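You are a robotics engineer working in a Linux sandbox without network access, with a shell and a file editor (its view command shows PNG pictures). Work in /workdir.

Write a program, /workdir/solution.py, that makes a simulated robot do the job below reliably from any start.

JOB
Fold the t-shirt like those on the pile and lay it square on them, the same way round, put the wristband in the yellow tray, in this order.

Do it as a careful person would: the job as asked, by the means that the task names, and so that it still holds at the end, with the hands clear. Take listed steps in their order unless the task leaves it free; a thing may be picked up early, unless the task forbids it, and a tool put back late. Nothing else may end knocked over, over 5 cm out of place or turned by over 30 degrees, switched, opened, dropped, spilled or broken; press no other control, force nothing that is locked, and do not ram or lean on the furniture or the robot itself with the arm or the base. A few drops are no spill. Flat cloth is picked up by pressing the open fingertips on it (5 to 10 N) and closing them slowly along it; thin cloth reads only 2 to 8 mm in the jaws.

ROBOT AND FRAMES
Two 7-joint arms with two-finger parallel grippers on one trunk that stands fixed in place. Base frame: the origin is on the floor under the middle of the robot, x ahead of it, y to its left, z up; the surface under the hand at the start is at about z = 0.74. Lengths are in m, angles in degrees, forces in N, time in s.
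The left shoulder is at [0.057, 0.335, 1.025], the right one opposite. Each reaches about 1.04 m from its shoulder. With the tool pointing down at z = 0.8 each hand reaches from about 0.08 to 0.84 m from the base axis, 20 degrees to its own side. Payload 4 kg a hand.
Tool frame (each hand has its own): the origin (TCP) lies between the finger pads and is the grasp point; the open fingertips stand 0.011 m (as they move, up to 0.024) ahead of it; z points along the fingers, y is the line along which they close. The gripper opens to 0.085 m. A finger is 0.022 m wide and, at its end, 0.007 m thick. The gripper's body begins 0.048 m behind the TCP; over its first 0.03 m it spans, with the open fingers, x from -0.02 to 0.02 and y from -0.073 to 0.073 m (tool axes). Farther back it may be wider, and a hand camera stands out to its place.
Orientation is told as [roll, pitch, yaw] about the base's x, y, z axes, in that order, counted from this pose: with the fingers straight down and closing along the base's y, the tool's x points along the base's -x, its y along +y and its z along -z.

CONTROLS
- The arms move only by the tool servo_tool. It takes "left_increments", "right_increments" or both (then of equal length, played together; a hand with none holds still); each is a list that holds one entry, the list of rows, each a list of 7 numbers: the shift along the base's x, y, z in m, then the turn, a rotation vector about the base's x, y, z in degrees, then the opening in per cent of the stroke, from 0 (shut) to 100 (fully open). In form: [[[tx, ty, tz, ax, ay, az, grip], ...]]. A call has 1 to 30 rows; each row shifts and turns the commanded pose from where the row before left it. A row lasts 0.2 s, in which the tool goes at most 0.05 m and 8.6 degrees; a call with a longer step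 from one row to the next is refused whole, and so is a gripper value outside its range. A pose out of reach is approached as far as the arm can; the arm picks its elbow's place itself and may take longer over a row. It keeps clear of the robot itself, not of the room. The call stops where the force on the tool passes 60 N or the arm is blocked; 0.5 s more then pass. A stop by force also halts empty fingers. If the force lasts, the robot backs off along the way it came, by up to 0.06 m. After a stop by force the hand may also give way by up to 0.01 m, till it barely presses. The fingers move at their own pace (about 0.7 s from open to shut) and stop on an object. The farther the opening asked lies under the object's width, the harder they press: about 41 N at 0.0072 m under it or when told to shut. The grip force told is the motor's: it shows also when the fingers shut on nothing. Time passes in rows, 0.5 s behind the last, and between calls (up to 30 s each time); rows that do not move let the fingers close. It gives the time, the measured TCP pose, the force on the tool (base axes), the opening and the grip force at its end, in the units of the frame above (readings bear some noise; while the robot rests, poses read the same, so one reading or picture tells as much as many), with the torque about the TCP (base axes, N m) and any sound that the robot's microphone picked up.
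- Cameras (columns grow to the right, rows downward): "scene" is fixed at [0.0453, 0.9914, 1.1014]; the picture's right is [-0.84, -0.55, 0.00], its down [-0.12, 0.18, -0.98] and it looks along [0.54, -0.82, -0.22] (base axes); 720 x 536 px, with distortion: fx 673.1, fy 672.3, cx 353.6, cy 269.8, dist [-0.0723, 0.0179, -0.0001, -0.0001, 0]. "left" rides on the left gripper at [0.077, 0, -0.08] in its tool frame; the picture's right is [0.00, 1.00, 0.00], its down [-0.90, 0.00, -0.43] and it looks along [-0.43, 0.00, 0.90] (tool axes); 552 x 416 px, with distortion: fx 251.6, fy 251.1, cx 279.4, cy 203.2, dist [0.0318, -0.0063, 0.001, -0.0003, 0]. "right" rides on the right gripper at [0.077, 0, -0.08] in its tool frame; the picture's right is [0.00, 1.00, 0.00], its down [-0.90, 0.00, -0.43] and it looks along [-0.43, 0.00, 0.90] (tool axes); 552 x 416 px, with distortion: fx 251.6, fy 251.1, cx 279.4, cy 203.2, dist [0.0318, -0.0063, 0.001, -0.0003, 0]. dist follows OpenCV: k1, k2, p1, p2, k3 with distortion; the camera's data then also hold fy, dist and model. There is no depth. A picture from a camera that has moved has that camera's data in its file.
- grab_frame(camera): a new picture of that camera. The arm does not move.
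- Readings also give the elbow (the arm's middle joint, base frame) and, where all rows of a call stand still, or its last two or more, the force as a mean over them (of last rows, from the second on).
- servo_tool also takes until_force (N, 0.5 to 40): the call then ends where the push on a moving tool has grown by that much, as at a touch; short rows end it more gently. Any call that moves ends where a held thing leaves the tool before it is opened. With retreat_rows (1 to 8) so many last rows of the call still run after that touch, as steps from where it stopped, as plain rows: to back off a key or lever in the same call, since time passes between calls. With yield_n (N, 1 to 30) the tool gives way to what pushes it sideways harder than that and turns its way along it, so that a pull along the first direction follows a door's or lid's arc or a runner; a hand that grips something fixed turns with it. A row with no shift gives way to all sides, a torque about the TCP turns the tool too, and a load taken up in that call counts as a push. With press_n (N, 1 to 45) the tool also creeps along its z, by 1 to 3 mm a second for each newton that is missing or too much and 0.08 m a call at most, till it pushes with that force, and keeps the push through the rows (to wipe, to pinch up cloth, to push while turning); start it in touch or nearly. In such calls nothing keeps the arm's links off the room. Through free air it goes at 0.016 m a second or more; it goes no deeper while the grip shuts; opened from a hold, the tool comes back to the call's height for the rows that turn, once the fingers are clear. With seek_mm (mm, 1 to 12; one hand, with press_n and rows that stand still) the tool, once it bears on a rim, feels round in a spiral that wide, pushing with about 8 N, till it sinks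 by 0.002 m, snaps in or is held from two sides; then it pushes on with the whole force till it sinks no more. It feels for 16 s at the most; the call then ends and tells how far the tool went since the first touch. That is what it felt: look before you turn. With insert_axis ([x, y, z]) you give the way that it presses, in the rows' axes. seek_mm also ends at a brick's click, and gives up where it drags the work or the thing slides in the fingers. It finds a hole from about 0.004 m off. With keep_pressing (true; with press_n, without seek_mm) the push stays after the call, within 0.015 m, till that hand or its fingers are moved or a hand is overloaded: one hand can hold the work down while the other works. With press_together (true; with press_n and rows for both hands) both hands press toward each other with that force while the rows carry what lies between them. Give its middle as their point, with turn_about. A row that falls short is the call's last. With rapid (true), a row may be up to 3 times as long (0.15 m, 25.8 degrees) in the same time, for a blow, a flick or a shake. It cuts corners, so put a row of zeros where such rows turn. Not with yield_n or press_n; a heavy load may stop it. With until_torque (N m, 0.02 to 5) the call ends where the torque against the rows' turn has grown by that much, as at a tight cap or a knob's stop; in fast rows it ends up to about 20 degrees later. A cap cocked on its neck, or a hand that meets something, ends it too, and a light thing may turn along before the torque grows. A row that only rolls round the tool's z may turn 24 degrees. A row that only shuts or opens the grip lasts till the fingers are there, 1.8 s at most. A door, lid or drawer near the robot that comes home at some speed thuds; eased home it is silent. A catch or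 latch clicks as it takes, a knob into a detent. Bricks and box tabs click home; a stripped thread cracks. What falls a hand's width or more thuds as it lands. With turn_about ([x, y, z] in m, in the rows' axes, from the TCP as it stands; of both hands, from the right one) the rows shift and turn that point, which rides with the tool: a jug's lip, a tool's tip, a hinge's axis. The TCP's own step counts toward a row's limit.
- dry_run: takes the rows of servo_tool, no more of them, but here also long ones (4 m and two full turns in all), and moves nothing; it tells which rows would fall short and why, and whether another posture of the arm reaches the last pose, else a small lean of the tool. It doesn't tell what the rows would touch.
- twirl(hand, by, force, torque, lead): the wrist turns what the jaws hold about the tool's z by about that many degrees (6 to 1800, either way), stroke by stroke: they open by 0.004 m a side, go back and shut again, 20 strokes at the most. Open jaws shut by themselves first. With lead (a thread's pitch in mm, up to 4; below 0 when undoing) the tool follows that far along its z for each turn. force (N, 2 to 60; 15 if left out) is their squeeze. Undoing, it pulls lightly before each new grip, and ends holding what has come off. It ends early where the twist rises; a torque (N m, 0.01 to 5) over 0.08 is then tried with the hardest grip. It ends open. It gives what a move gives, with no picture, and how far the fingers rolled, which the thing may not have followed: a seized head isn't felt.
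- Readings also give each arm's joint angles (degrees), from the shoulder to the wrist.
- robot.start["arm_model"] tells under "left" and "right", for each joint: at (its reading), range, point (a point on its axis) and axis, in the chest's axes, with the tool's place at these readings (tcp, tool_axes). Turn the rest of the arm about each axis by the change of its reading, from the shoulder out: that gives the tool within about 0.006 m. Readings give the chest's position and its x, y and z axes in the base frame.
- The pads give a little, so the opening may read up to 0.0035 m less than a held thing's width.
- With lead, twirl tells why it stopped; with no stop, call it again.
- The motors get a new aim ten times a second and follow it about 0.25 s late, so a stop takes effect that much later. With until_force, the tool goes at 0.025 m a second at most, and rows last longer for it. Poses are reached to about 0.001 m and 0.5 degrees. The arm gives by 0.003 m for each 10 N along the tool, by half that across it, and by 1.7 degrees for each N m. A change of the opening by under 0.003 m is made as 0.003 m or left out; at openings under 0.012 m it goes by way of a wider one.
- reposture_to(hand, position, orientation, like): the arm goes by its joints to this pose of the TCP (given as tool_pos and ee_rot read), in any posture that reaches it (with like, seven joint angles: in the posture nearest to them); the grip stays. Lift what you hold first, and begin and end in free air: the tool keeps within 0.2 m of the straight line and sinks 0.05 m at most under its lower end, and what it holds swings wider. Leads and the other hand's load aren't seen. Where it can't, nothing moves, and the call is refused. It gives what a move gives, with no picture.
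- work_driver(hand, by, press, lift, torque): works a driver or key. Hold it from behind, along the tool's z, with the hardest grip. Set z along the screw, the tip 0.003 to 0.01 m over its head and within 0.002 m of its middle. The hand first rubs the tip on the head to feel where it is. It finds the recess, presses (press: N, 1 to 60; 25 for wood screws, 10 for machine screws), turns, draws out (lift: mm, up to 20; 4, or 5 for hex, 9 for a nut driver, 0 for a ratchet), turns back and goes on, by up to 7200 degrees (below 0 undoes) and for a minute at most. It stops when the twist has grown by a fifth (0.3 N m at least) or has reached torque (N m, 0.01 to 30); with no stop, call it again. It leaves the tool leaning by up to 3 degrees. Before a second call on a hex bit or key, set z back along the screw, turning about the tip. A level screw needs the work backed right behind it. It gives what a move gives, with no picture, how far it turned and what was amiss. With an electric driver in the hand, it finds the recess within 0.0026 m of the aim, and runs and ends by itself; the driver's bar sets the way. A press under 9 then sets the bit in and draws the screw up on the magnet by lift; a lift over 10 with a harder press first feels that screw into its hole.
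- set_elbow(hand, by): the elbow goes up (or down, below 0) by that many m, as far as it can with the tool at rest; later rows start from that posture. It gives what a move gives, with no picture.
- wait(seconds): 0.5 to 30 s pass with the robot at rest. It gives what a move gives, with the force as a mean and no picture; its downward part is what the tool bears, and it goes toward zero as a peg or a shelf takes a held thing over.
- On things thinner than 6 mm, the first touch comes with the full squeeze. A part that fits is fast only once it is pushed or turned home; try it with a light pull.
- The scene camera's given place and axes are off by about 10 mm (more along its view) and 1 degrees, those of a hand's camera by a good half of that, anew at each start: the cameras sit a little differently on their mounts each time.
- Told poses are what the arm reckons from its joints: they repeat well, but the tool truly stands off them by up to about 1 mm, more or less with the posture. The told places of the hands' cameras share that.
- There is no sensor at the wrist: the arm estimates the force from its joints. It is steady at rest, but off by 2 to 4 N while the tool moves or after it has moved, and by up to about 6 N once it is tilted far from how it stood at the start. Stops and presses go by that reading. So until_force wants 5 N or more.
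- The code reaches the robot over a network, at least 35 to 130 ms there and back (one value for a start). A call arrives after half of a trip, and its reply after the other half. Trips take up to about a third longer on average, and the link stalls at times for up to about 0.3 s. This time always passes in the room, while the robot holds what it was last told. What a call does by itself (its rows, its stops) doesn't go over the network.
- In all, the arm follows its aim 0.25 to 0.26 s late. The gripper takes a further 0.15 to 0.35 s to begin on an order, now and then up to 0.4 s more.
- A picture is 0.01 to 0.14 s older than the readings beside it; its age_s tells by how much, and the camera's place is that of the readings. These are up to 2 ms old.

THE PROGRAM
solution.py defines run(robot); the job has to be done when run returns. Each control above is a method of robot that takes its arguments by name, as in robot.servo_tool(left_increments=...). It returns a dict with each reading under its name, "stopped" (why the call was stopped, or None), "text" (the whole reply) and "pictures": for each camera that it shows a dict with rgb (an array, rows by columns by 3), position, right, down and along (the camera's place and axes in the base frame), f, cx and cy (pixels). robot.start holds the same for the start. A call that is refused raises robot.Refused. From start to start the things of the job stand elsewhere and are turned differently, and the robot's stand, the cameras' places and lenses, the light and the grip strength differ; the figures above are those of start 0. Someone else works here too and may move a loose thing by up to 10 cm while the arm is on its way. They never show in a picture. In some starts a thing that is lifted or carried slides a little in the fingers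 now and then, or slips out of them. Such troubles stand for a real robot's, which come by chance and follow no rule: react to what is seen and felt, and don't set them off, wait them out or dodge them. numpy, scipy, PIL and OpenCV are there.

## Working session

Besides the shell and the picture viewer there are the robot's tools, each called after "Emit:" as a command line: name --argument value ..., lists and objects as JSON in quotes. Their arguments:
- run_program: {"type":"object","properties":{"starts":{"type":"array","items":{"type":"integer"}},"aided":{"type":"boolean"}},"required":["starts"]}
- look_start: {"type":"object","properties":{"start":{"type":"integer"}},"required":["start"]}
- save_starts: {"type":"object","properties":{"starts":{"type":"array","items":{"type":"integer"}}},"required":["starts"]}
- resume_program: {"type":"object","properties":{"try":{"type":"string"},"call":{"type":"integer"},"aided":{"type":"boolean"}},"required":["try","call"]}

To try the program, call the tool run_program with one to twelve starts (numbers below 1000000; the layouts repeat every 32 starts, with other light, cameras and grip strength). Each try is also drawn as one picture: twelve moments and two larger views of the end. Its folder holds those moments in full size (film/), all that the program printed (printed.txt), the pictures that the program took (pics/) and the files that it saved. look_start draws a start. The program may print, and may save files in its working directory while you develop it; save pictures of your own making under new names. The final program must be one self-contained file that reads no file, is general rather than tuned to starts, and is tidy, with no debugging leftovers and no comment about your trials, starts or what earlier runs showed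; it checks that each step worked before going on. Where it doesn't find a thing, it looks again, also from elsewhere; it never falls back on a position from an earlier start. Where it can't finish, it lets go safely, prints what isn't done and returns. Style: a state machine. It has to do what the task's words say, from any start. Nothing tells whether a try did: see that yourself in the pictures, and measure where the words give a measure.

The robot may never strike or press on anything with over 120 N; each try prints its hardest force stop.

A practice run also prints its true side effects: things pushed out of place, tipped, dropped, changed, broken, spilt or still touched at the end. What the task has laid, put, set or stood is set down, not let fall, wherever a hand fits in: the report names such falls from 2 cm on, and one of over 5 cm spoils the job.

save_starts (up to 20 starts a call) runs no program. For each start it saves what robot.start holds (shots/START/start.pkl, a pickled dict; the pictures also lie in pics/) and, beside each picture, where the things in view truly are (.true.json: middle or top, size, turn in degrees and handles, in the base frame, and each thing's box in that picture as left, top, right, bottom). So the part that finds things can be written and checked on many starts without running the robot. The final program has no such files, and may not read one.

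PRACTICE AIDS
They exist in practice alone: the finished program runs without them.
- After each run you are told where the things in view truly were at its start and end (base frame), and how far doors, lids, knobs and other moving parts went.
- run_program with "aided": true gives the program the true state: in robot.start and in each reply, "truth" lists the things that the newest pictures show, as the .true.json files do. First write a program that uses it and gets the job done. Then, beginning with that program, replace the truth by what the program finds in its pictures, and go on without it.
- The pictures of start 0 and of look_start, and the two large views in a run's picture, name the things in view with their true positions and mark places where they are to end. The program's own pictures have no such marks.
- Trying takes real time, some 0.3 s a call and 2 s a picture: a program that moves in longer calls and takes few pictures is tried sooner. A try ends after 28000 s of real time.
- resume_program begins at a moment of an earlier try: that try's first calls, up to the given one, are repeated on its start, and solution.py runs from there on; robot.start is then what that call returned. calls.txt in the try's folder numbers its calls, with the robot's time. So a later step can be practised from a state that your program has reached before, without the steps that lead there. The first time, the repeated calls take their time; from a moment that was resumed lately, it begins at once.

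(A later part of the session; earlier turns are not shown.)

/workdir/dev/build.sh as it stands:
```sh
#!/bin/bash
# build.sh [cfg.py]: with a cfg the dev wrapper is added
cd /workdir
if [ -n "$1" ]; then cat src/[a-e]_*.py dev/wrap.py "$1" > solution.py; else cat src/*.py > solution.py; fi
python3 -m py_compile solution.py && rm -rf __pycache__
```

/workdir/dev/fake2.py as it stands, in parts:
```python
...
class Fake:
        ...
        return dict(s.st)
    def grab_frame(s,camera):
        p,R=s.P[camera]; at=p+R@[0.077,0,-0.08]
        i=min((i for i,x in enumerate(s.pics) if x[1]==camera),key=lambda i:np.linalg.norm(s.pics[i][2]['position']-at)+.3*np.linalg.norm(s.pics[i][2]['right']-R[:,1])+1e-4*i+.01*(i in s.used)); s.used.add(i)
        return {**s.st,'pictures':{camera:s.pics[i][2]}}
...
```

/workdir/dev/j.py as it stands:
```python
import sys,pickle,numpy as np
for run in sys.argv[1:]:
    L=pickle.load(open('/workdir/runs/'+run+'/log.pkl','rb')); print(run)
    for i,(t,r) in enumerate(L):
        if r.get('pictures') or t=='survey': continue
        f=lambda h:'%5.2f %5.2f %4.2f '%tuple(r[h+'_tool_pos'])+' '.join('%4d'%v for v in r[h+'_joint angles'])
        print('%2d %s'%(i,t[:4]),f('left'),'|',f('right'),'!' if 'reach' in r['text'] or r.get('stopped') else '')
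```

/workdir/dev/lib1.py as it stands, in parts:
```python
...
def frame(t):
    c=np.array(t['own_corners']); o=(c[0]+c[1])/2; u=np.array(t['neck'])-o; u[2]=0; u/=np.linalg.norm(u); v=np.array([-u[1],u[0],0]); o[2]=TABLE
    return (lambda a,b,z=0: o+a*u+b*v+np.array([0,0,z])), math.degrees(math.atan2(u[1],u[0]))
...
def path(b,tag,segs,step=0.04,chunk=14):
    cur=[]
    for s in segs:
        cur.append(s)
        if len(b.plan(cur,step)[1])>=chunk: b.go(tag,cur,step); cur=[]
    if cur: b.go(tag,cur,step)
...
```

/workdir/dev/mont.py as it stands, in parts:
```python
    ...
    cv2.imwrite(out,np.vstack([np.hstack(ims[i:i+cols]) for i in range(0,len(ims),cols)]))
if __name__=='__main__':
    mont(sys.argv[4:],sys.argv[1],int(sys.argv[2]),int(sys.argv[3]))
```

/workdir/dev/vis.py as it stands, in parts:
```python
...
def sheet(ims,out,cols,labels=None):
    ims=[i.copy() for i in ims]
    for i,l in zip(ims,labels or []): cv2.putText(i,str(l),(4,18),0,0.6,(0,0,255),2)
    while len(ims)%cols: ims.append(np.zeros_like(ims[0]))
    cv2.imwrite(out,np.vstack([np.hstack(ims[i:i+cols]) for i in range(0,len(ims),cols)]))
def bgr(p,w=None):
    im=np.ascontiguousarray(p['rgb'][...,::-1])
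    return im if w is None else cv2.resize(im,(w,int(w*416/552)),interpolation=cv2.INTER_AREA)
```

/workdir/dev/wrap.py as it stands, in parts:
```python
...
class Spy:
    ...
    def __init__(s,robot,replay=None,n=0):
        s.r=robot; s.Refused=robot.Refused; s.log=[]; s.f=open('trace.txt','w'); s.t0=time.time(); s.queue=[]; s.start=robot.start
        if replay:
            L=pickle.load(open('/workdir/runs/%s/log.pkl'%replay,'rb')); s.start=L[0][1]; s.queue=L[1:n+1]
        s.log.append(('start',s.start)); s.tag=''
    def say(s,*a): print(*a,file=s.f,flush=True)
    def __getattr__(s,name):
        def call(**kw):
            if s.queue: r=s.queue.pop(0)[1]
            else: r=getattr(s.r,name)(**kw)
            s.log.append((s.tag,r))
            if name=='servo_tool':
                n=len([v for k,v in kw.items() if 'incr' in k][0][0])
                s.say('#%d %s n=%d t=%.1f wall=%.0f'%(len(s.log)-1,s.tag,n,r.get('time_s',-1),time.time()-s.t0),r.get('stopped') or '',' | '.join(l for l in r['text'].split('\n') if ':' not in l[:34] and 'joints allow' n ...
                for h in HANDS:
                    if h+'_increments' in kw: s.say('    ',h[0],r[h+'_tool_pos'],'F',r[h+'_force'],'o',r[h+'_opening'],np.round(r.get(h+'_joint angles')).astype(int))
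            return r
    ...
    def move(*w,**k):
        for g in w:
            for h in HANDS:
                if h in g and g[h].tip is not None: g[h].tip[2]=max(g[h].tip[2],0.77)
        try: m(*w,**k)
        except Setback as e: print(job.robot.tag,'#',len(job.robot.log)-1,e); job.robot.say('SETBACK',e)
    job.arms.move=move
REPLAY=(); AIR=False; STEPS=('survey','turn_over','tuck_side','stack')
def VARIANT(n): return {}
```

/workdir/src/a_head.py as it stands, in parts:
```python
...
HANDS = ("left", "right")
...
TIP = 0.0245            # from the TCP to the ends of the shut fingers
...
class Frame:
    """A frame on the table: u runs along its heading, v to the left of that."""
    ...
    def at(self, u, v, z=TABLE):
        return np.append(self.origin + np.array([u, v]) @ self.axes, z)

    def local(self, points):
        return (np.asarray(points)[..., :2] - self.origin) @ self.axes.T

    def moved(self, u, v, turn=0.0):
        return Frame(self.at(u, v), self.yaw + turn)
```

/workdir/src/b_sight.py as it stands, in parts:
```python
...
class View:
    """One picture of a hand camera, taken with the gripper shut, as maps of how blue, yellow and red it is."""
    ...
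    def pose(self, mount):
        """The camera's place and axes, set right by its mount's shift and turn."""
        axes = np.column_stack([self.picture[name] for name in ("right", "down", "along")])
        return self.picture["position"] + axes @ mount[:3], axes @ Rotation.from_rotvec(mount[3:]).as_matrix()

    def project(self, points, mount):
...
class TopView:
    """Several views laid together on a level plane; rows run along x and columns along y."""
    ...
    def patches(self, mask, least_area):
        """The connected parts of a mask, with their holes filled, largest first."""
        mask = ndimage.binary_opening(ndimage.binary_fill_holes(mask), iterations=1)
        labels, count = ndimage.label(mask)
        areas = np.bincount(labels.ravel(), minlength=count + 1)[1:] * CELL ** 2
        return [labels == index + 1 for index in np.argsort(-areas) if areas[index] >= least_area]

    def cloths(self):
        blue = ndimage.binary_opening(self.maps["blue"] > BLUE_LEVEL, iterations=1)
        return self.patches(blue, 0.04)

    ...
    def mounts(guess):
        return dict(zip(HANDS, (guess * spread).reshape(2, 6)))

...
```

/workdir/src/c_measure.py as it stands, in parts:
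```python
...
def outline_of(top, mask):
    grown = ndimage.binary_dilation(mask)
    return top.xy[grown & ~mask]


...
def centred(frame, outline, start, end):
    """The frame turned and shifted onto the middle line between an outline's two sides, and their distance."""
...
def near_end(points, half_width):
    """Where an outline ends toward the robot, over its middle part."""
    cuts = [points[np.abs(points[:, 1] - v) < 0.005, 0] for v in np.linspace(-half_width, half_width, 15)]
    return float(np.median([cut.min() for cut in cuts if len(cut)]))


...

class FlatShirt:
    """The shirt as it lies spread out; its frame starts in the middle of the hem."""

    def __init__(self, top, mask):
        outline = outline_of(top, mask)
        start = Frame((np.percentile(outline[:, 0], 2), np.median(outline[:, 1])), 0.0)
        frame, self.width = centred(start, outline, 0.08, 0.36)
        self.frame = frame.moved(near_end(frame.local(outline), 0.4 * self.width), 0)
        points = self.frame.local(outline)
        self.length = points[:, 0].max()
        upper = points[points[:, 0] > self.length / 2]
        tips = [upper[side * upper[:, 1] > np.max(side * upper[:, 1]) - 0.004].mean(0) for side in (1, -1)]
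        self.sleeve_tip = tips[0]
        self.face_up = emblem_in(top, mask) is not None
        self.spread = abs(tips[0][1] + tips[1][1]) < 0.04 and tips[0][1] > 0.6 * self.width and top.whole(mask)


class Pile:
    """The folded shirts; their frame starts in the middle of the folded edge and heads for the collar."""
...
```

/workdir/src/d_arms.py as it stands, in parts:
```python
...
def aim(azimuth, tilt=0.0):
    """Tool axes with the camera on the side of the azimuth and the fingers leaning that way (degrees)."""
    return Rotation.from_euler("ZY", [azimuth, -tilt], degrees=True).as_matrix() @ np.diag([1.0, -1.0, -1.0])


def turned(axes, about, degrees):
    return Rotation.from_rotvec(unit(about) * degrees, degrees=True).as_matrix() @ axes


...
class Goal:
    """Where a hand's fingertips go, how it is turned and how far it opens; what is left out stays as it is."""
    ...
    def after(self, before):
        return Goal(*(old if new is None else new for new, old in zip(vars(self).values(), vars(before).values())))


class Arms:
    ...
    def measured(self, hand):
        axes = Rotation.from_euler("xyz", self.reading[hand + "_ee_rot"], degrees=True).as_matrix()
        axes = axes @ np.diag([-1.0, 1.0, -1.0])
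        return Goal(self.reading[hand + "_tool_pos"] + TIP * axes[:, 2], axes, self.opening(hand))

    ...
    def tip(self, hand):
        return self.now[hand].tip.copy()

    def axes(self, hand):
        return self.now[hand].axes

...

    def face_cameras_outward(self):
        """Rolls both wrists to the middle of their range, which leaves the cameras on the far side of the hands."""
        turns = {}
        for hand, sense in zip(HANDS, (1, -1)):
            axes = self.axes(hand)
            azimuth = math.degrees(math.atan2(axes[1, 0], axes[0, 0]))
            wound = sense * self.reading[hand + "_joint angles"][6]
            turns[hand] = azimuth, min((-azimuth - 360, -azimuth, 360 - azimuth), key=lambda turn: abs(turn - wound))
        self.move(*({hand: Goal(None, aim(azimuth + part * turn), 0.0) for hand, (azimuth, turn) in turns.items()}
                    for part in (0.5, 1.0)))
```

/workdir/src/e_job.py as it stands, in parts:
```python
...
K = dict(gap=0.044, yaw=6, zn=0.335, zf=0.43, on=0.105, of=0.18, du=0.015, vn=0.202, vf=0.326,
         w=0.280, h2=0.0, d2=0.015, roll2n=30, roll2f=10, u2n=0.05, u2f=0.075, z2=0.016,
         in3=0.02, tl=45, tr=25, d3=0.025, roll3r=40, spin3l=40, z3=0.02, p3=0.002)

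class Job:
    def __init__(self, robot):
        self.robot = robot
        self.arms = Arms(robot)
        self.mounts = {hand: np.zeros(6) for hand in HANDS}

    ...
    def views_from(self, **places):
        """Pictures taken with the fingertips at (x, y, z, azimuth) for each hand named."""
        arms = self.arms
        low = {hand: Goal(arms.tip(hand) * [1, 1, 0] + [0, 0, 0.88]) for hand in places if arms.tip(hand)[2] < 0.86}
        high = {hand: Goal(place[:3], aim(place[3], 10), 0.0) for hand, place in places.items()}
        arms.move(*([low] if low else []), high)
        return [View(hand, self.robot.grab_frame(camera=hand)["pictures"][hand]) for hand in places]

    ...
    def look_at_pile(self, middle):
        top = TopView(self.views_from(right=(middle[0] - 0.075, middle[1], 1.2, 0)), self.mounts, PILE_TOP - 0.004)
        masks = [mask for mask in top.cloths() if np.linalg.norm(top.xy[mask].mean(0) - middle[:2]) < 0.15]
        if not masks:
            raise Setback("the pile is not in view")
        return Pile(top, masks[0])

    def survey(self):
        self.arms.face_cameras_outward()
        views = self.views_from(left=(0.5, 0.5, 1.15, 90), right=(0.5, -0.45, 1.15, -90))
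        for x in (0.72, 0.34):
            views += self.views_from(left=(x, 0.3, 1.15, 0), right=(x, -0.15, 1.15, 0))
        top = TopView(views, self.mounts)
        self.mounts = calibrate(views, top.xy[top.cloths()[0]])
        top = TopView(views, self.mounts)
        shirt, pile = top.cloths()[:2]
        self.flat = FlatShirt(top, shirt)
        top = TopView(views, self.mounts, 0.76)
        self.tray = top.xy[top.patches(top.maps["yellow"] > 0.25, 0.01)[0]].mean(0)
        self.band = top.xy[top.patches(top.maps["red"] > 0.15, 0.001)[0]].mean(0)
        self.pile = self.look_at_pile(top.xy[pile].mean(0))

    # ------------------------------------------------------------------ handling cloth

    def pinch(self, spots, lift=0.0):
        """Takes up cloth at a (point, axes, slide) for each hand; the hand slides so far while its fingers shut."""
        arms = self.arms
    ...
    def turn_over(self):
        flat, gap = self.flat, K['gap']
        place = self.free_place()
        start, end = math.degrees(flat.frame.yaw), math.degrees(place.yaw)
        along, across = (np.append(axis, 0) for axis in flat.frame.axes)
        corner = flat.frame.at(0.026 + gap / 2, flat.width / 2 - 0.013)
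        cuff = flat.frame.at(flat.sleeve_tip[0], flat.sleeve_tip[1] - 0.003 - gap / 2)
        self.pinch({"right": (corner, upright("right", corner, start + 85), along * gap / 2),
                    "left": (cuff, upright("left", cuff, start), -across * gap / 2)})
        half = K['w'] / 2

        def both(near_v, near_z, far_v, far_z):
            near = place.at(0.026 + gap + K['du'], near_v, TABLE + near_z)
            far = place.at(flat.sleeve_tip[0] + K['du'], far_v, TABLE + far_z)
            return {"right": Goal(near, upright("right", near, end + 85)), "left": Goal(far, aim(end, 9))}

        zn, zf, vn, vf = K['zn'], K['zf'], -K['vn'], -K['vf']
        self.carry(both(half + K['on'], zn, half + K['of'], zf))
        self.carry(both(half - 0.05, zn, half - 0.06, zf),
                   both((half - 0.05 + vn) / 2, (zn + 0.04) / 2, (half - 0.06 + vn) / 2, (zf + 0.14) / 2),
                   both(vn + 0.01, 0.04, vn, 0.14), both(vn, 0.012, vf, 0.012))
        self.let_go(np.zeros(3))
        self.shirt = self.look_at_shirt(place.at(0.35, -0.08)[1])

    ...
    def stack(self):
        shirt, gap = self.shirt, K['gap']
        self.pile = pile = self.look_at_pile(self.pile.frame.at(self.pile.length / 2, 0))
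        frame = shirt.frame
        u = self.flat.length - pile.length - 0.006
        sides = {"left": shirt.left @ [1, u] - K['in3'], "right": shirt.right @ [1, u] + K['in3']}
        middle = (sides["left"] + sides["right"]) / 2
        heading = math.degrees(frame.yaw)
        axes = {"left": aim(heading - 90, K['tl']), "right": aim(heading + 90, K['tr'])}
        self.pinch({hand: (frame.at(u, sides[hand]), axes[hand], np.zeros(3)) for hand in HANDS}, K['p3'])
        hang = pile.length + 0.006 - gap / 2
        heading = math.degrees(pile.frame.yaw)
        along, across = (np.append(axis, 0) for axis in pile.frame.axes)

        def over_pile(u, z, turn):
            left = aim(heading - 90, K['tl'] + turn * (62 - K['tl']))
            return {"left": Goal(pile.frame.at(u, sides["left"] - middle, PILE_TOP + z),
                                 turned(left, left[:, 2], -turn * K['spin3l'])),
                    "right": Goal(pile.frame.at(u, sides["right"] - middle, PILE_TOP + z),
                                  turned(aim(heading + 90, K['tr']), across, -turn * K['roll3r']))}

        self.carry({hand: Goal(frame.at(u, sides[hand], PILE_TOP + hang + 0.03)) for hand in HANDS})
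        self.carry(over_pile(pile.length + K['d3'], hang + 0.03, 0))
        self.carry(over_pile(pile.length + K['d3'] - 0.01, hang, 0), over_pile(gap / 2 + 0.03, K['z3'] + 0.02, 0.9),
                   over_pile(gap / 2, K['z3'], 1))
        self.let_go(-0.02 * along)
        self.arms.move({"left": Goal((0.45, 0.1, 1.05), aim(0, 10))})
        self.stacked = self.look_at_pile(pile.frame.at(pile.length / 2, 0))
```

```bash
cd /workdir
python3 - <<'E'
import re
def sub(f,a,b):
    s=open(f).read(); assert a in s,(f,a); open(f,'w').write(s.replace(a,b))
sub('src/c_measure.py','''    def __init__(self, top, mask):
        outline = outline_of(top, mask)
        start = Frame((np.percentile(outline[:, 0], 2), np.median(outline[:, 1])), 0.0)
        frame, self.width = centred(start, outline, 0.08, 0.36)
        self.frame = frame.moved(near_end(frame.local(outline), 0.4 * self.width), 0)
        points = self.frame.local(outline)
        self.length = points[:, 0].max()
''','''    def __init__(self, top, mask, length):
        outline = outline_of(top, mask)
        start = Frame((outline[:, 0].max() - length, np.median(outline[:, 1])), 0.0)
        frame, self.width = centred(start, outline, 0.1, 0.36)
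        self.frame = frame.moved(frame.local(outline)[:, 0].max() - length, 0)
        points = self.frame.local(outline)
        self.length = length
''')
sub('src/c_measure.py','class FlatShirt:','''def band_in(top):
    """The middle of the red wristband, or None."""
    red = top.maps["red"] > 0.15
    for patch in top.patches(ndimage.binary_dilation(red, iterations=8), 0.003):
        middle, radius = cv2.minEnclosingCircle(top.xy[patch & red].astype(np.float32))
        if 0.018 < radius < 0.05:
            return np.array(middle)
    return None


class FlatShirt:''')
sub('src/e_job.py','''        self.flat = FlatShirt(top, shirt)
        top = TopView(views, self.mounts, 0.76)
        self.tray = top.xy[top.patches(top.maps["yellow"] > 0.25, 0.01)[0]].mean(0)
        self.band = top.xy[top.patches(top.maps["red"] > 0.15, 0.001)[0]].mean(0)
        self.pile = self.look_at_pile(top.xy[pile].mean(0))
''','''        self.pile = self.look_at_pile(top.xy[pile].mean(0))
        self.flat = FlatShirt(top, shirt, 2 * self.pile.length - 0.01)
        top = TopView(views, self.mounts, 0.755)
        self.tray = top.xy[top.patches(top.maps["yellow"] > 0.25, 0.01)[0]].mean(0)
        self.band = band_in(top)
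''')
sub('src/e_job.py','''        arms.move(*([low] if low else []), high)
''','''        twisted = [hand for hand in places if arms.twisted(hand)]
        if twisted:
            arms.move({hand: Goal(arms.tip(hand) * [1, 1, 0] + [0, 0, max(1.0, arms.tip(hand)[2])]) for hand in places})
            for hand in sorted(places, key=twisted.__contains__):
                (arms.untwist if hand in twisted else arms.move)({hand: high[hand]})
        else:
            arms.move(*([low] if low else []), high)
''')
sub('src/d_arms.py','''    def face_cameras_outward''','''    def twisted(self, hand):
        """Whether the arm has wound itself into a posture that leaves its joints little room."""
        joints = self.reading[hand + "_joint angles"]
        return joints[5] < 0 or abs(joints[4]) > 90 or abs(joints[2]) > 90

    def untwist(self, goals):
        """Goes to a goal in free air by the joints, in the arm's plain posture."""
        for hand, goal in goals.items():
            angles = Rotation.from_matrix(goal.axes @ np.diag([-1.0, 1.0, -1.0])).as_euler("xyz", degrees=True)
            self.reading.update(self.robot.reposture_to(hand=hand, position=(goal.tip - TIP * goal.axes[:, 2]).tolist(),
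                                                        orientation=angles.tolist(), like=[0, 25, 0, 60, 0, 90, 0]))
            self.now[hand] = self.measured(hand)
        self.move(goals)

    def face_cameras_outward''')
sub('src/e_job.py','''        corner = flat.frame.at(0.026 + gap / 2, flat.width / 2 - 0.013)
''','''        corner_v = flat.width / 2 - 0.013
        corner_u = max(0.026, self.pile.frame.origin[0] + 0.012 - flat.frame.at(0, corner_v)[0])
        corner = flat.frame.at(corner_u + gap / 2, corner_v)
''')
sub('src/e_job.py',"place.at(0.026 + gap + K['du']","place.at(corner_u + gap + K['du']")
sub('src/e_job.py','''"right": aim(heading + 90, K['tr'])}''','''"right": aim(heading - 90, K['tr'])}''')
sub('src/e_job.py',"turned(aim(heading + 90, K['tr']), across, -turn * K['roll3r'])","turned(aim(heading - 90, K['tr']), across, -turn * K['roll3r'])")
sub('src/e_job.py',"K['tl'] + turn * (62 - K['tl'])","K['tl'] + turn * (K['tl2'] - K['tl'])")
sub('src/e_job.py',"tl=45, tr=25,","tl=40, tl2=62, tr=0,")
sub('src/e_job.py','''        self.arms.move({"left": Goal((0.45, 0.1, 1.05), aim(0, 10))})
''','''        self.arms.move({hand: Goal(self.arms.tip(hand) + [0.1, 0, 0.1]) for hand in HANDS})
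        self.views_from(left=(0.5, 0.2, 1.15, 0))
''')
sub('dev/wrap.py','''            if s.queue: r=s.queue.pop(0)[1]
            else: r=getattr(s.r,name)(**kw)
            s.log.append((s.tag,r))
''','''            live=not s.queue
            if s.queue: r=s.queue.pop(0)[1]; s.calls=r.get('calls',0)
            else:
                r=getattr(s.r,name)(**kw); s.calls+=1
                if name=='servo_tool' and SNAP and all(0.001<r[h+'_opening']<0.015 for h in HANDS):
                    r=dict(r); r['snaps']={c:s.r.grab_frame(camera=c)['pictures'][c] for c in SNAP}; s.calls+=len(SNAP)
                r['calls']=s.calls
            s.log.append((s.tag,r))
''')
sub('dev/wrap.py',"s.tag=''","s.tag=''; s.calls=0")
sub('dev/wrap.py',"'#%d %s n=%d t=%.1f wall=%.0f'%(len(s.log)-1,","'#%d/%d %s n=%d t=%.1f wall=%.0f'%(len(s.log)-1,s.calls,")
sub('dev/wrap.py',"REPLAY=();","SNAP=('scene',); REPLAY=();")
sub('dev/fake2.py',"    def grab_frame(s,camera):\n","    def grab_frame(s,camera):\n        if camera=='scene': return {'pictures':{'scene':None}}\n")
E
cat > dev/cfg.py <<'E'
AIR=True
E
dev/build.sh dev/cfg.py && python3 dev/fake2.py 010_start25 010_start8 010_start13 010_start6
cat > dev/cfg.py <<'E'
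def VARIANT(n): return {0:{}, 8:dict(spin3l=0,roll3r=0,tl2=40), 13:dict(roll2n=0,roll2f=0), 4:dict(spin3l=0,roll3r=30,tl2=40,d2=0.03), 30:dict(h2=-0.015,in3=0.035,p3=0.0)}[n%32]
E
dev/build.sh dev/cfg.py
```

```text
survey flat [0.172 0.194] 2.2 L 0.704 pile [ 0.198 -0.371] 1.2 0.275 0.357 place [0.186 0.085]
turn_over
tuck_side
stack u [-0.002  0.   ] v [-0.007  0.004] emblem [-0.    -0.001]
010_start25 sim time 81
survey flat [0.19  0.022] -0.3 L 0.700 pile [ 0.194 -0.469] 0.5 0.274 0.355 place [0.182 0.04 ]
turn_over
tuck_side
stack u [-0.002 -0.   ] v [-0.006  0.004] emblem [-0. -0.]
010_start8 sim time 82
survey flat [0.301 0.083] -2.6 L 0.703 pile [ 0.297 -0.493] 2.7 0.276 0.357 place [0.285 0.155]
turn_over
tuck_side
stack u [-0.001  0.   ] v [-0.006  0.006] emblem [0.    0.001]
010_start13 sim time 84
survey flat [ 0.288 -0.029] -0.4 L 0.706 pile [ 0.299 -0.579] 3.0 0.277 0.358 place [0.287 0.145]
turn_over
tuck_side
stack u [-0.001  0.   ] v [-0.008  0.005] emblem [-0. -0.]
010_start6 sim time 87
```

Emit:
run_program --starts '[0,8,13,4,30]'

```text
start 0: the program ran to its end; ended at 112 s after 63 calls; force stops 0; side effects: none; picture: runs/011_start0/film.png
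truly, at the start (base frame, m): blue antistatic t-shirt middle [0.6, 0.02, 0.742], its own corners (two of the hem, then the upper outer ends) [[0.233, -0.229, 0.742], [0.233, 0.269, 0.741], [0.783, 0.382, 0.742], [0.782, -0.342, 0.741]], the middle of its top edge [0.913, 0.02, 0.742], 100% lying open; wristband middle [0.669, 0.464, 0.75], turned -173.0 degrees; yellow tray top [0.695, -0.46, 0.744], turned -90.0 degrees; folded blue t-shirt middle [0.427, -0.516, 0.769], turned -89.0 degrees; yellow tray middle [0.695, -0.46, 0.752], turned -90.0 degrees
truly, at the end (base frame, m): blue antistatic t-shirt middle [0.427, -0.509, 0.794], its own corners (two of the hem, then the upper outer ends) [[0.566, -0.379, 0.782], [0.578, -0.608, 0.784], [0.549, -0.53, 0.79], [0.548, -0.42, 0.79]], the middle of its top edge [0.594, -0.505, 0.781], 30% lying open; wristband middle [0.669, 0.464, 0.75], turned -173.0 degrees
survey flat [0.239 0.019] 0.0 L 0.701 pile [ 0.247 -0.522] 0.8 0.275 0.356 place [0.235 0.06 ]
turn_over o [0.24  0.083] yaw 4.0 hem 0.009 L [0.079 0.152] R [-0.246 -0.273]
tuck_side o [0.238 0.055] yaw 6.8 hem 0.010 L [0.105 0.139] R [-0.099 -0.124]
stack u [-0.012  0.014] v [-0.04   0.048] emblem [-0.007  0.008]

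start 8: the program ran to its end; ended at 89 s after 48 calls; force stops 0; side effects: esd shirt is still touched; picture: runs/011_start8/film.png
truly, at the start (base frame, m): blue antistatic t-shirt middle [0.55, 0.02, 0.742], its own corners (two of the hem, then the upper outer ends) [[0.183, -0.229, 0.742], [0.183, 0.269, 0.741], [0.733, 0.382, 0.742], [0.732, -0.342, 0.741]], the middle of its top edge [0.863, 0.02, 0.742], 100% lying open; wristband middle [0.589, 0.403, 0.75], turned 77.0 degrees; yellow tray top [0.645, -0.46, 0.744], turned -90.0 degrees; folded blue t-shirt middle [0.373, -0.467, 0.769], turned -89.0 degrees; yellow tray middle [0.645, -0.46, 0.752], turned -90.0 degrees; folded blue t-shirt middle [0.391, -0.474, 0.749], turned -92.0 degrees
truly, at the end (base frame, m): blue antistatic t-shirt middle [0.529, 0.007, 0.922], its own corners (two of the hem, then the upper outer ends) [[0.369, 0.007, 0.742], [0.535, -0.024, 0.829], [0.571, 0.029, 0.853], [0.639, 0.035, 0.741]], the middle of its top edge [0.552, -0.07, 0.802], 10% lying open; wristband middle [0.589, 0.403, 0.75], turned 77.0 degrees; yellow tray top [0.645, -0.46, 0.744], turned -90.0 degrees
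survey flat [0.191 0.023] -0.6 L 0.700 pile [ 0.194 -0.47 ] 0.5 0.275 0.355 place [0.182 0.04 ]
turn_over o [0.182 0.074] yaw 1.9 hem 0.003 L [0.079 0.158] R [-0.247 -0.278]
tuck_side o [0.177 0.045] yaw 4.4 hem 0.011 L [0.116 0.142] R [-0.123 -0.096]
stack SETBACK the cloth has slipped from the fingers

start 13: the program ran to its end; ended at 96 s after 48 calls; force stops 0; side effects: esd shirt is still touched; picture: runs/011_start13/film.png
truly, at the start (base frame, m): blue antistatic t-shirt middle [0.675, 0.065, 0.742], its own corners (two of the hem, then the upper outer ends) [[0.297, -0.167, 0.742], [0.32, 0.33, 0.742], [0.873, 0.418, 0.742], [0.841, -0.304, 0.741]], the middle of its top edge [0.984, 0.052, 0.742], 100% lying open; wristband middle [0.66, 0.443, 0.75], turned -77.0 degrees; yellow tray top [0.745, -0.46, 0.744], turned -90.0 degrees; folded blue t-shirt middle [0.476, -0.484, 0.769], turned -87.0 degrees; folded blue t-shirt middle [0.493, -0.488, 0.749], turned -90.0 degrees; yellow tray middle [0.745, -0.46, 0.752], turned -90.0 degrees
truly, at the end (base frame, m): blue antistatic t-shirt middle [0.642, 0.122, 0.868], its own corners (two of the hem, then the upper outer ends) [[0.429, 0.077, 0.746], [0.578, 0.111, 0.856], [0.651, 0.094, 0.844], [0.811, 0.134, 0.741]], the middle of its top edge [0.797, 0.105, 0.765], 19% lying open; wristband middle [0.66, 0.443, 0.75], turned -77.0 degrees
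survey flat [0.301 0.083] -2.6 L 0.703 pile [ 0.296 -0.493] 2.8 0.276 0.357 place [0.284 0.155]
turn_over o [0.285 0.175] yaw 4.6 hem 0.017 L [0.081 0.147] R [-0.246 -0.279]
tuck_side o [0.287 0.15 ] yaw 6.5 hem 0.021 L [0.103 0.145] R [-0.106 -0.115]
stack SETBACK the cloth has slipped from the fingers

start 4: the program ran to its end; ended at 89 s after 48 calls; force stops 0; side effects: esd shirt is still touched; picture: runs/011_start4/film.png
truly, at the start (base frame, m): blue antistatic t-shirt middle [0.56, 0.155, 0.741], its own corners (two of the hem, then the upper outer ends) [[0.213, -0.075, 0.697], [0.217, 0.414, 0.716], [0.756, 0.51, 0.741], [0.727, -0.214, 0.741]], the middle of its top edge [0.872, 0.143, 0.742], 100% lying open; wristband middle [0.468, 0.57, 0.75], turned -70.0 degrees; yellow tray top [0.695, -0.36, 0.744], turned -90.0 degrees; folded blue t-shirt middle [0.429, -0.406, 0.769], turned -87.0 degrees; folded blue t-shirt middle [0.446, -0.41, 0.749], turned -90.0 degrees
truly, at the end (base frame, m): blue antistatic t-shirt middle [0.598, 0.096, 0.763], its own corners (two of the hem, then the upper outer ends) [[0.264, 0.119, 0.742], [0.296, 0.026, 0.742], [0.78, 0.182, 0.744], [0.754, 0.038, 0.741]], the middle of its top edge [0.862, 0.143, 0.742], 43% lying open; wristband middle [0.468, 0.57, 0.75], turned -70.0 degrees; yellow tray top [0.695, -0.36, 0.744], turned -90.0 degrees; yellow tray middle [0.695, -0.36, 0.752], turned -90.0 degrees
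survey flat [0.194 0.169] -2.3 L 0.698 pile [ 0.247 -0.415] 2.8 0.274 0.354 place [0.235 0.055]
turn_over o [0.231 0.062] yaw 4.5 hem 0.011 L [0.108 0.146] R [-0.247 -0.265]
tuck_side o [0.23  0.052] yaw 4.5 hem 0.010 L [0.121 0.139] R [-0.121 -0.082]
stack SETBACK a move ended early: stopped in row 4 (right hand): the held thing left the tool; the commanded pose is now the measured one

start 30: the program ran to its end; ended at 113 s after 61 calls; force stops 0; side effects: none; picture: runs/011_start30/film.png
truly, at the start (base frame, m): blue antistatic t-shirt middle [0.6, -0.03, 0.742], its own corners (two of the hem, then the upper outer ends) [[0.233, -0.279, 0.742], [0.233, 0.219, 0.741], [0.783, 0.332, 0.742], [0.782, -0.392, 0.741]], the middle of its top edge [0.913, -0.03, 0.742], 100% lying open; wristband middle [0.627, 0.408, 0.75], turned 15.0 degrees; yellow tray top [0.695, -0.51, 0.744], turned -90.0 degrees; folded blue t-shirt middle [0.423, -0.58, 0.769], turned -89.0 degrees; yellow tray middle [0.695, -0.51, 0.752], turned -90.0 degrees; folded blue t-shirt middle [0.441, -0.586, 0.749], turned -91.0 degrees
truly, at the end (base frame, m): blue antistatic t-shirt middle [0.411, -0.572, 0.791], its own corners (two of the hem, then the upper outer ends) [[0.553, -0.502, 0.79], [0.57, -0.635, 0.782], [0.537, -0.57, 0.786], [0.499, -0.559, 0.784]], the middle of its top edge [0.578, -0.536, 0.781], 29% lying open; wristband middle [0.627, 0.408, 0.75], turned 15.0 degrees; yellow tray top [0.695, -0.51, 0.744], turned -90.0 degrees
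survey flat [ 0.242 -0.03 ] 0.0 L 0.696 pile [ 0.244 -0.586] 0.8 0.272 0.353 place [0.232 0.05 ]
turn_over o [0.238 0.057] yaw 5.5 hem 0.003 L [0.102 0.146] R [-0.245 -0.265]
tuck_side o [0.237 0.035] yaw 7.6 hem 0.007 L [0.115 0.138] R [-0.118 -0.114]
stack u [-0.023  0.01 ] v [-0.026  0.039] emblem [-0.007  0.018]
```

```bash
cd /workdir && cat > dev/tv.py <<'E'
"""tv.py out tag runs...: calibrated top views after a step"""
import sys,pickle; sys.path.insert(0,'/workdir/dev')
exec(''.join(open('/workdir/src/'+f).read() for f in('a_head.py','b_sight.py','c_measure.py')))
def load(run): return pickle.load(open('/workdir/runs/%s/log.pkl'%run,'rb')),pickle.load(open('/workdir/runs/%s/mounts.pkl'%run,'rb'))
def rgbtop(pics,M,cx,cy,h,w,z=0.742,res=0.0016):
    xs=np.arange(cx+h/2,cx-h/2,-res)[:int(h/res)-1]; ys=np.arange(cy+w/2,cy-w/2,-res)[:int(w/res)-1]
    P=np.stack([*np.meshgrid(xs,ys,indexing='ij'),np.full((len(xs),len(ys)),z)],-1); acc=0; tot=1e-12
    for c,p in pics:
        v=View(c,p); a,b=v.project(P,M[c]); pl,_=v.pose(M[c])
        wt=cv2.remap(cv2.blur(cv2.erode(v.free.astype('f4'),np.ones((5,5)),borderValue=0),(9,9)),a,b,cv2.INTER_LINEAR)*((pl[2]-z)/np.linalg.norm(P-pl,axis=2))**40
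        im=cv2.remap(np.ascontiguousarray(p['rgb'][...,::-1]),a,b,cv2.INTER_CUBIC).astype('f4')
        im*=200/np.percentile(p['rgb'][:230].reshape(-1,3)[:,::-1],85,axis=0)
        acc=acc+wt[...,None]*im; tot=tot+wt
    im=np.clip(acc/tot[...,None],0,255).astype('u1')
    return im,(lambda q:(int(round((cy+w/2-q[1])/res)),int(round((cx+h/2-q[0])/res))))
if __name__=='__main__':
  rows=[]
  for tag in sys.argv[2].split(','):
    ims=[]
    for run in sys.argv[3:]:
        L,M=load(run); pics=[(c,p) for t,r in L if t==tag for c,p in r.get('pictures',{}).items()]
        W=0.62 if tag=='turn_over' else 0.42
        if not pics: continue
        if tag=='stack':
            if len(pics)<2: continue
            pp=pics[0][1]['position']; T=TopView([View(*pics[0])],M,0.775); m=[m for m in T.cloths() if np.linalg.norm(T.xy[m].mean(0)-pp[:2])<.15][0]; pile=Pile(T,m); c=pile.frame.at(.178,0)
            im,f=rgbtop(pics[-1:],M,c[0],c[1],0.5,0.44,0.785,0.0012)
            cv2.polylines(im,[np.array([f(pile.frame.at(u,v)) for u,v in((-.007,-.143),(-.007,.143),(.365,.143),(.365,-.143))])],True,(0,0,255),1)
        else:
            pics=pics[-4:]; c=np.mean([p['position'] for _,p in pics],0)
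            im,f=rgbtop(pics,M,c[0]+0.015,c[1]-(0.02 if W>.5 else 0),0.78,W,res=0.0018)
        cv2.putText(im,run.split('start')[1],(4,18),0,0.6,(0,0,255),2); ims.append(im)
    if ims: rows.append(np.hstack(ims))
  w=max(r.shape[1] for r in rows)
  cv2.imwrite(sys.argv[1],np.vstack([np.pad(r,((0,0),(0,w-r.shape[1]),(0,0))) for r in rows]))
E
python3 dev/tv.py view/a.png turn_over,tuck_side,stack 011_start{0,8,13,4,30}; grep -h -A2 'stack n' runs/011_start{8,13,0}/trace.txt | grep -v '^--' | cut -c1-130 | awk 'NR<=15 || (NR>15)' | head -60
```

```text
#36/43 stack n=8 t=71.6 wall=770  
     r [0.2928, -0.467, 1.2246] F [-0.7, -3.3, -1.6] o 0.0 [-26 -11   8  84  -4  98  34]
#38/45 stack n=16 t=77.0 wall=785  
     l [0.5048, 0.1949, 0.7845] F [-3.1, -1.8, 1.6] o 0.0439 [-22  50 -20 109 -45  35 134]
     r [0.5228, -0.0183, 0.7828] F [0.3, 0.0, 0.6] o 0.0439 [  23   52  -20   81   20   51 -134]
#39/47 stack n=8 t=85.7 wall=903  
     l [0.5055, 0.1952, 0.7697] F [-0.4, 0.4, 5.6] o 0.0083 [-23  52 -21 109 -46  33 136]
     r [0.5234, -0.018, 0.7697] F [0.6, -2.3, 8.7] o 0.0069 [  23   53  -19   81   20   49 -134]
#40/48 stack n=11 t=89.2 wall=948  
     l [0.5065, 0.1959, 1.167] F [-1.2, -1.8, 0.3] o 0.0 [-19  18 -15  77 -35  87  92]
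     r [0.5213, -0.0183, 1.1721] F [1.2, -2.7, 0.6] o 0.0059 [  27   38  -23   31   15  110 -125]
#36/43 stack n=11 t=78.5 wall=794  
     r [0.3954, -0.4822, 1.2231] F [0.0, -0.1, -0.4] o 0.0 [ 9  2 39 74 -6 96 30]
#38/45 stack n=18 t=84.3 wall=814  
     l [0.6128, 0.3093, 0.784] F [1.1, 2.4, -0.9] o 0.0448 [-31  59 -22  82 -26  52 119]
     r [0.634, 0.0992, 0.7813] F [-1.0, -0.3, -1.2] o 0.0448 [  44   71   28   35  -27   74 -111]
#39/47 stack n=8 t=93.0 wall=909  
     l [0.6122, 0.3091, 0.7689] F [-1.6, 2.4, 3.2] o 0.008 [-31  61 -22  82 -26  51 120]
     r [0.6339, 0.1001, 0.7662] F [0.1, -0.2, 1.9] o 0.0024 [  44   72   27   35  -28   74 -111]
#40/48 stack n=11 t=95.9 wall=941  
     l [0.6122, 0.3096, 1.1679] F [-0.2, 4.2, -1.8] o 0.0 [-28  37 -23  47 -26  99  88]
     r [0.6263, 0.0938, 1.1697] F [-0.3, 0.1, -3.4] o 0.0024 [  46   41   32   32  -25   84 -112]
#36/43 stack n=10 t=71.4 wall=778  
     r [0.3468, -0.5195, 1.2242] F [1.8, -0.7, -2.2] o 0.0 [-18  -1  20  76  -6  98  38]
#38/45 stack n=17 t=76.4 wall=792  
     l [0.5615, 0.2125, 0.7836] F [-1.1, -1.2, 1.0] o 0.0437 [-33  59 -39  98 -14  33 104]
     r [0.5863, 0.004, 0.7813] F [1.9, 1.8, -0.3] o 0.0444 [  33   57    1   64   -1   59 -115]
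#39/47 stack n=8 t=82.1 wall=861  
     l [0.5621, 0.2124, 0.7687] F [-1.2, -0.3, 5.5] o 0.003 [-33  61 -39  98 -13  32 105]
     r [0.5873, 0.0047, 0.769] F [1.7, 0.5, 3.3] o 0.0033 [  33   58    1   64   -1   57 -115]
#40/49 stack n=11 t=85.7 wall=900  
     l [0.5614, 0.2123, 1.1664] F [-0.7, -0.1, -0.2] o 0.003 [-33  29 -43  66 -20  83  79]
     r [0.5817, 0.0027, 1.1713] F [1.1, -0.3, -2.4] o 0.0033 [  33   37    2   32   -1   98 -115]
#41/51 stack n=8 t=88.3 wall=924  
     l [0.5944, -0.0949, 1.1667] F [-1.2, -0.6, -1.2] o 0.003 [ 11  41 -36  43  -8  75  52]
     r [0.606, -0.3044, 1.1715] F [1.0, 0.3, -1.6] o 0.0033 [  2  31   4  42  -6 102 -86]
#42/53 stack n=8 t=91.4 wall=951  
     l [0.6193, -0.3966, 1.1582] F [-1.2, 0.4, -1.3] o 0.003 [ 38  56 -29  32  -2  34  41]
     r [0.6257, -0.6074, 1.1711] F [2.3, 0.8, -1.5] o 0.0033 [-24  39   8  29  -6  98 -61]
#43/55 stack n=13 t=95.9 wall=1005  
     l [0.2695, -0.4015, 0.8109] F [0.5, -0.1, 0.6] o 0.003 [ 36  76 -54  93  -7 -26  25]
     r [0.2561, -0.6179, 0.8162] F [2.2, 1.8, -2.7] o 0.003 [-124   48  -48  135  -42   10   40]
#44/56 stack n=4 t=97.9 wall=1025  
     l [0.2386, -0.4014, 0.8692] F [-1.0, -1.1, -0.2] o 0.0296 [ 39  66 -53  96 -14 -27  23]
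     r [0.2248, -0.6175, 0.877] F [1.3, -0.1, -2.2] o 0.03 [-130   33  -45  133  -38   28   36]
#45/57 stack n=4 t=100.0 wall=1028  
     l [0.3377, -0.4032, 0.9692] F [-1.4, 0.1, 0.5] o 0.0296 [ 34  56 -49  85 -19  -4  22]
     r [0.3253, -0.6187, 0.9766] F [0.9, 0.3, -2.9] o 0.03 [-118   17  -50  124  -42   39   14]
#46/58 stack n=1 t=101.5 wall=1029  
     l [0.3392, -0.4031, 1.0108] F [-1.9, -0.7, -0.8] o 0.0296 [ 35  51 -46  83 -21   2  20]
#48/60 stack n=1 t=107.8 wall=1035  
     l [0.4961, 0.1998, 1.1742] F [0.5, -0.1, 1.2] o 0.0 [ 16  13  -3  69   4  89 -19]
#50/62 stack n=11 t=111.6 wall=1040  
     r [0.346, -0.5179, 1.223] F [1.3, -0.4, -0.5] o 0.0 [-100    1  -61   74   -5   97   38]
== stack u [-0.012  0.014] v [-0.04   0.048] emblem [-0.007  0.008]
```

View /workdir/view/a.png

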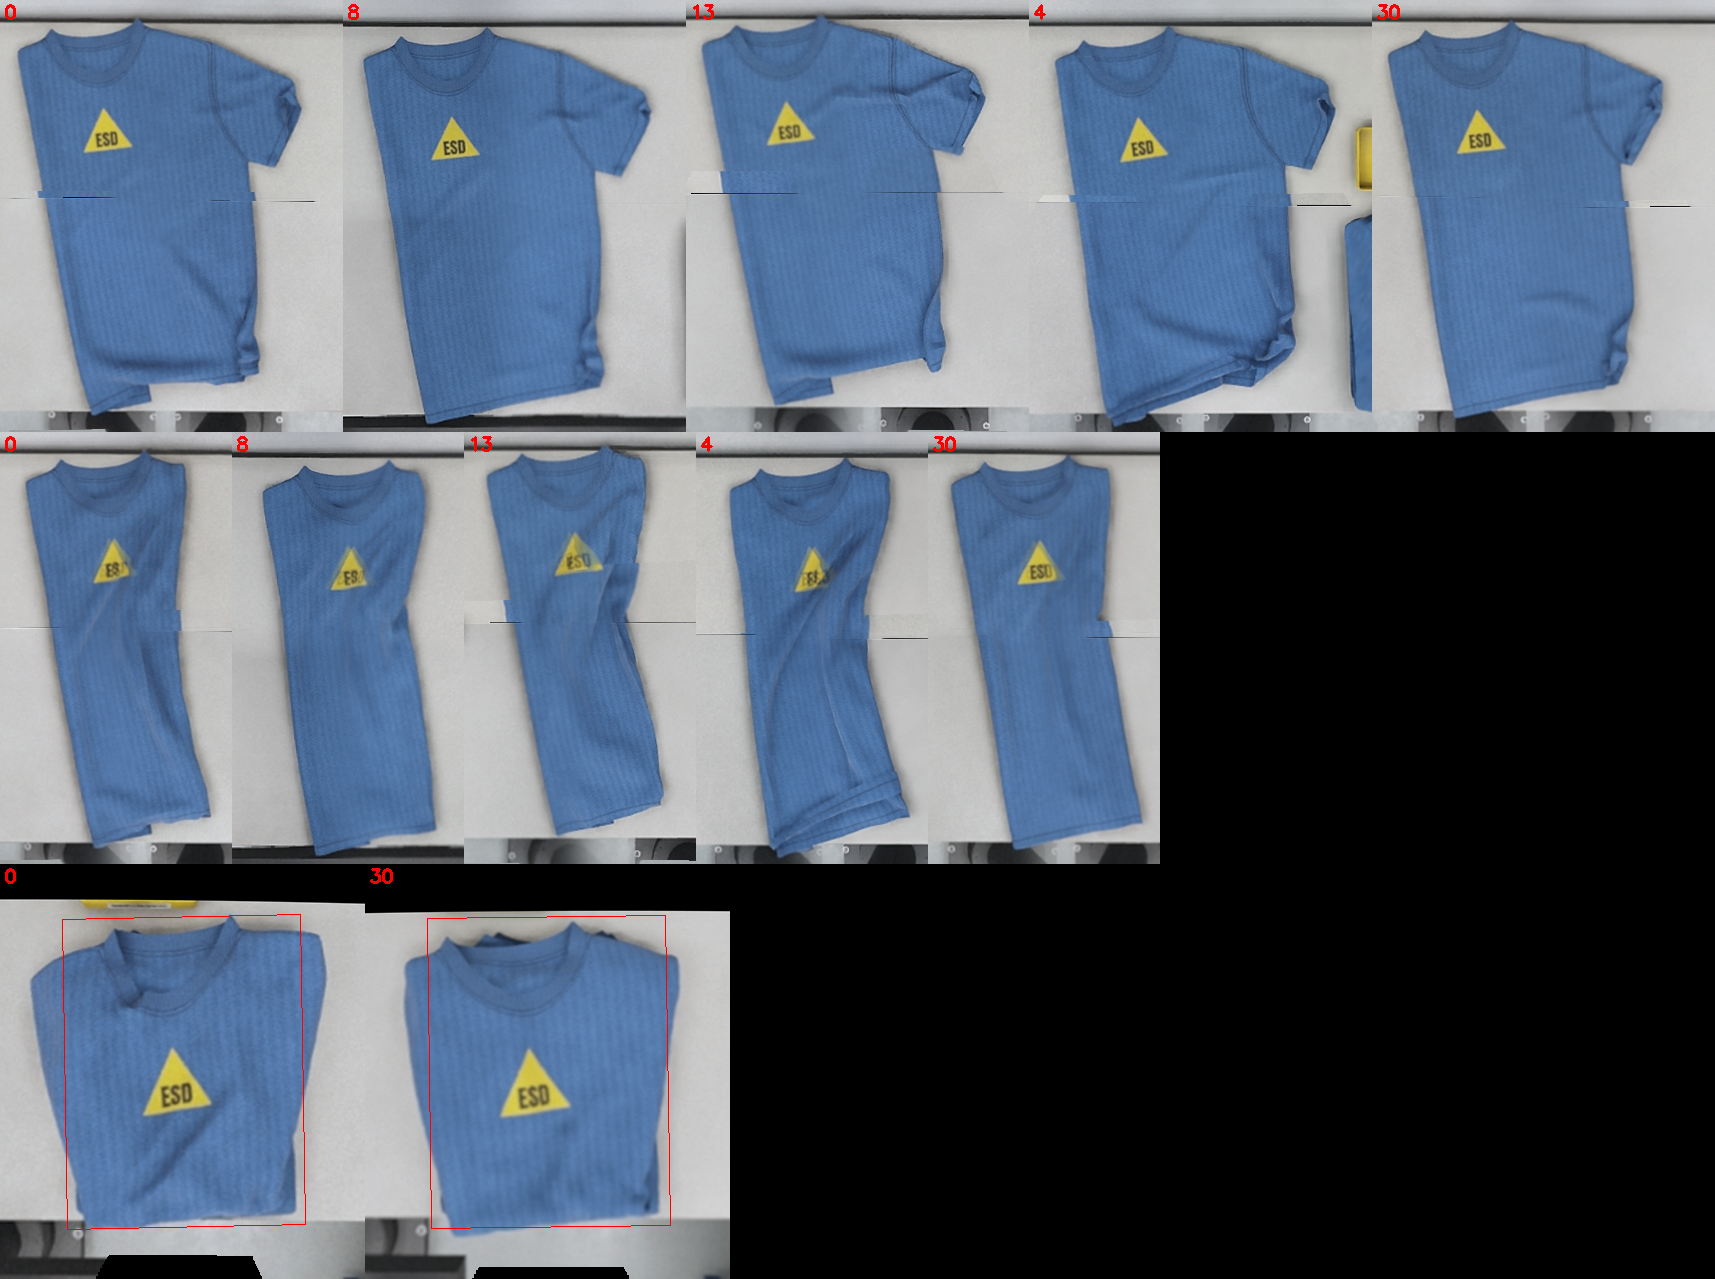

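```bash
cd /workdir && cat > dev/sn.py <<'E'
"""sn.py out cols width tags runs...: snapshots taken while cloth is held"""
import sys,pickle,cv2,numpy as np; sys.path.insert(0,'/workdir/dev')
from vis import sheet,bgr
ims=[];lab=[]
for run in sys.argv[5:]:
    L=pickle.load(open('/workdir/runs/%s/log.pkl'%run,'rb'))
    for i,(t,r) in enumerate(L):
        if t[:4] in sys.argv[4]:
            for c,p in r.get('snaps',{}).items(): ims.append(bgr(p,int(sys.argv[3]))); lab.append('%s #%d %s'%(run.split('start')[1],i,t[:4]))
sheet(ims,sys.argv[1],int(sys.argv[2]),lab)
E
python3 dev/sn.py view/a.png 4 440 turn,tuck,stac 011_start0
```

```text
(no output)
```

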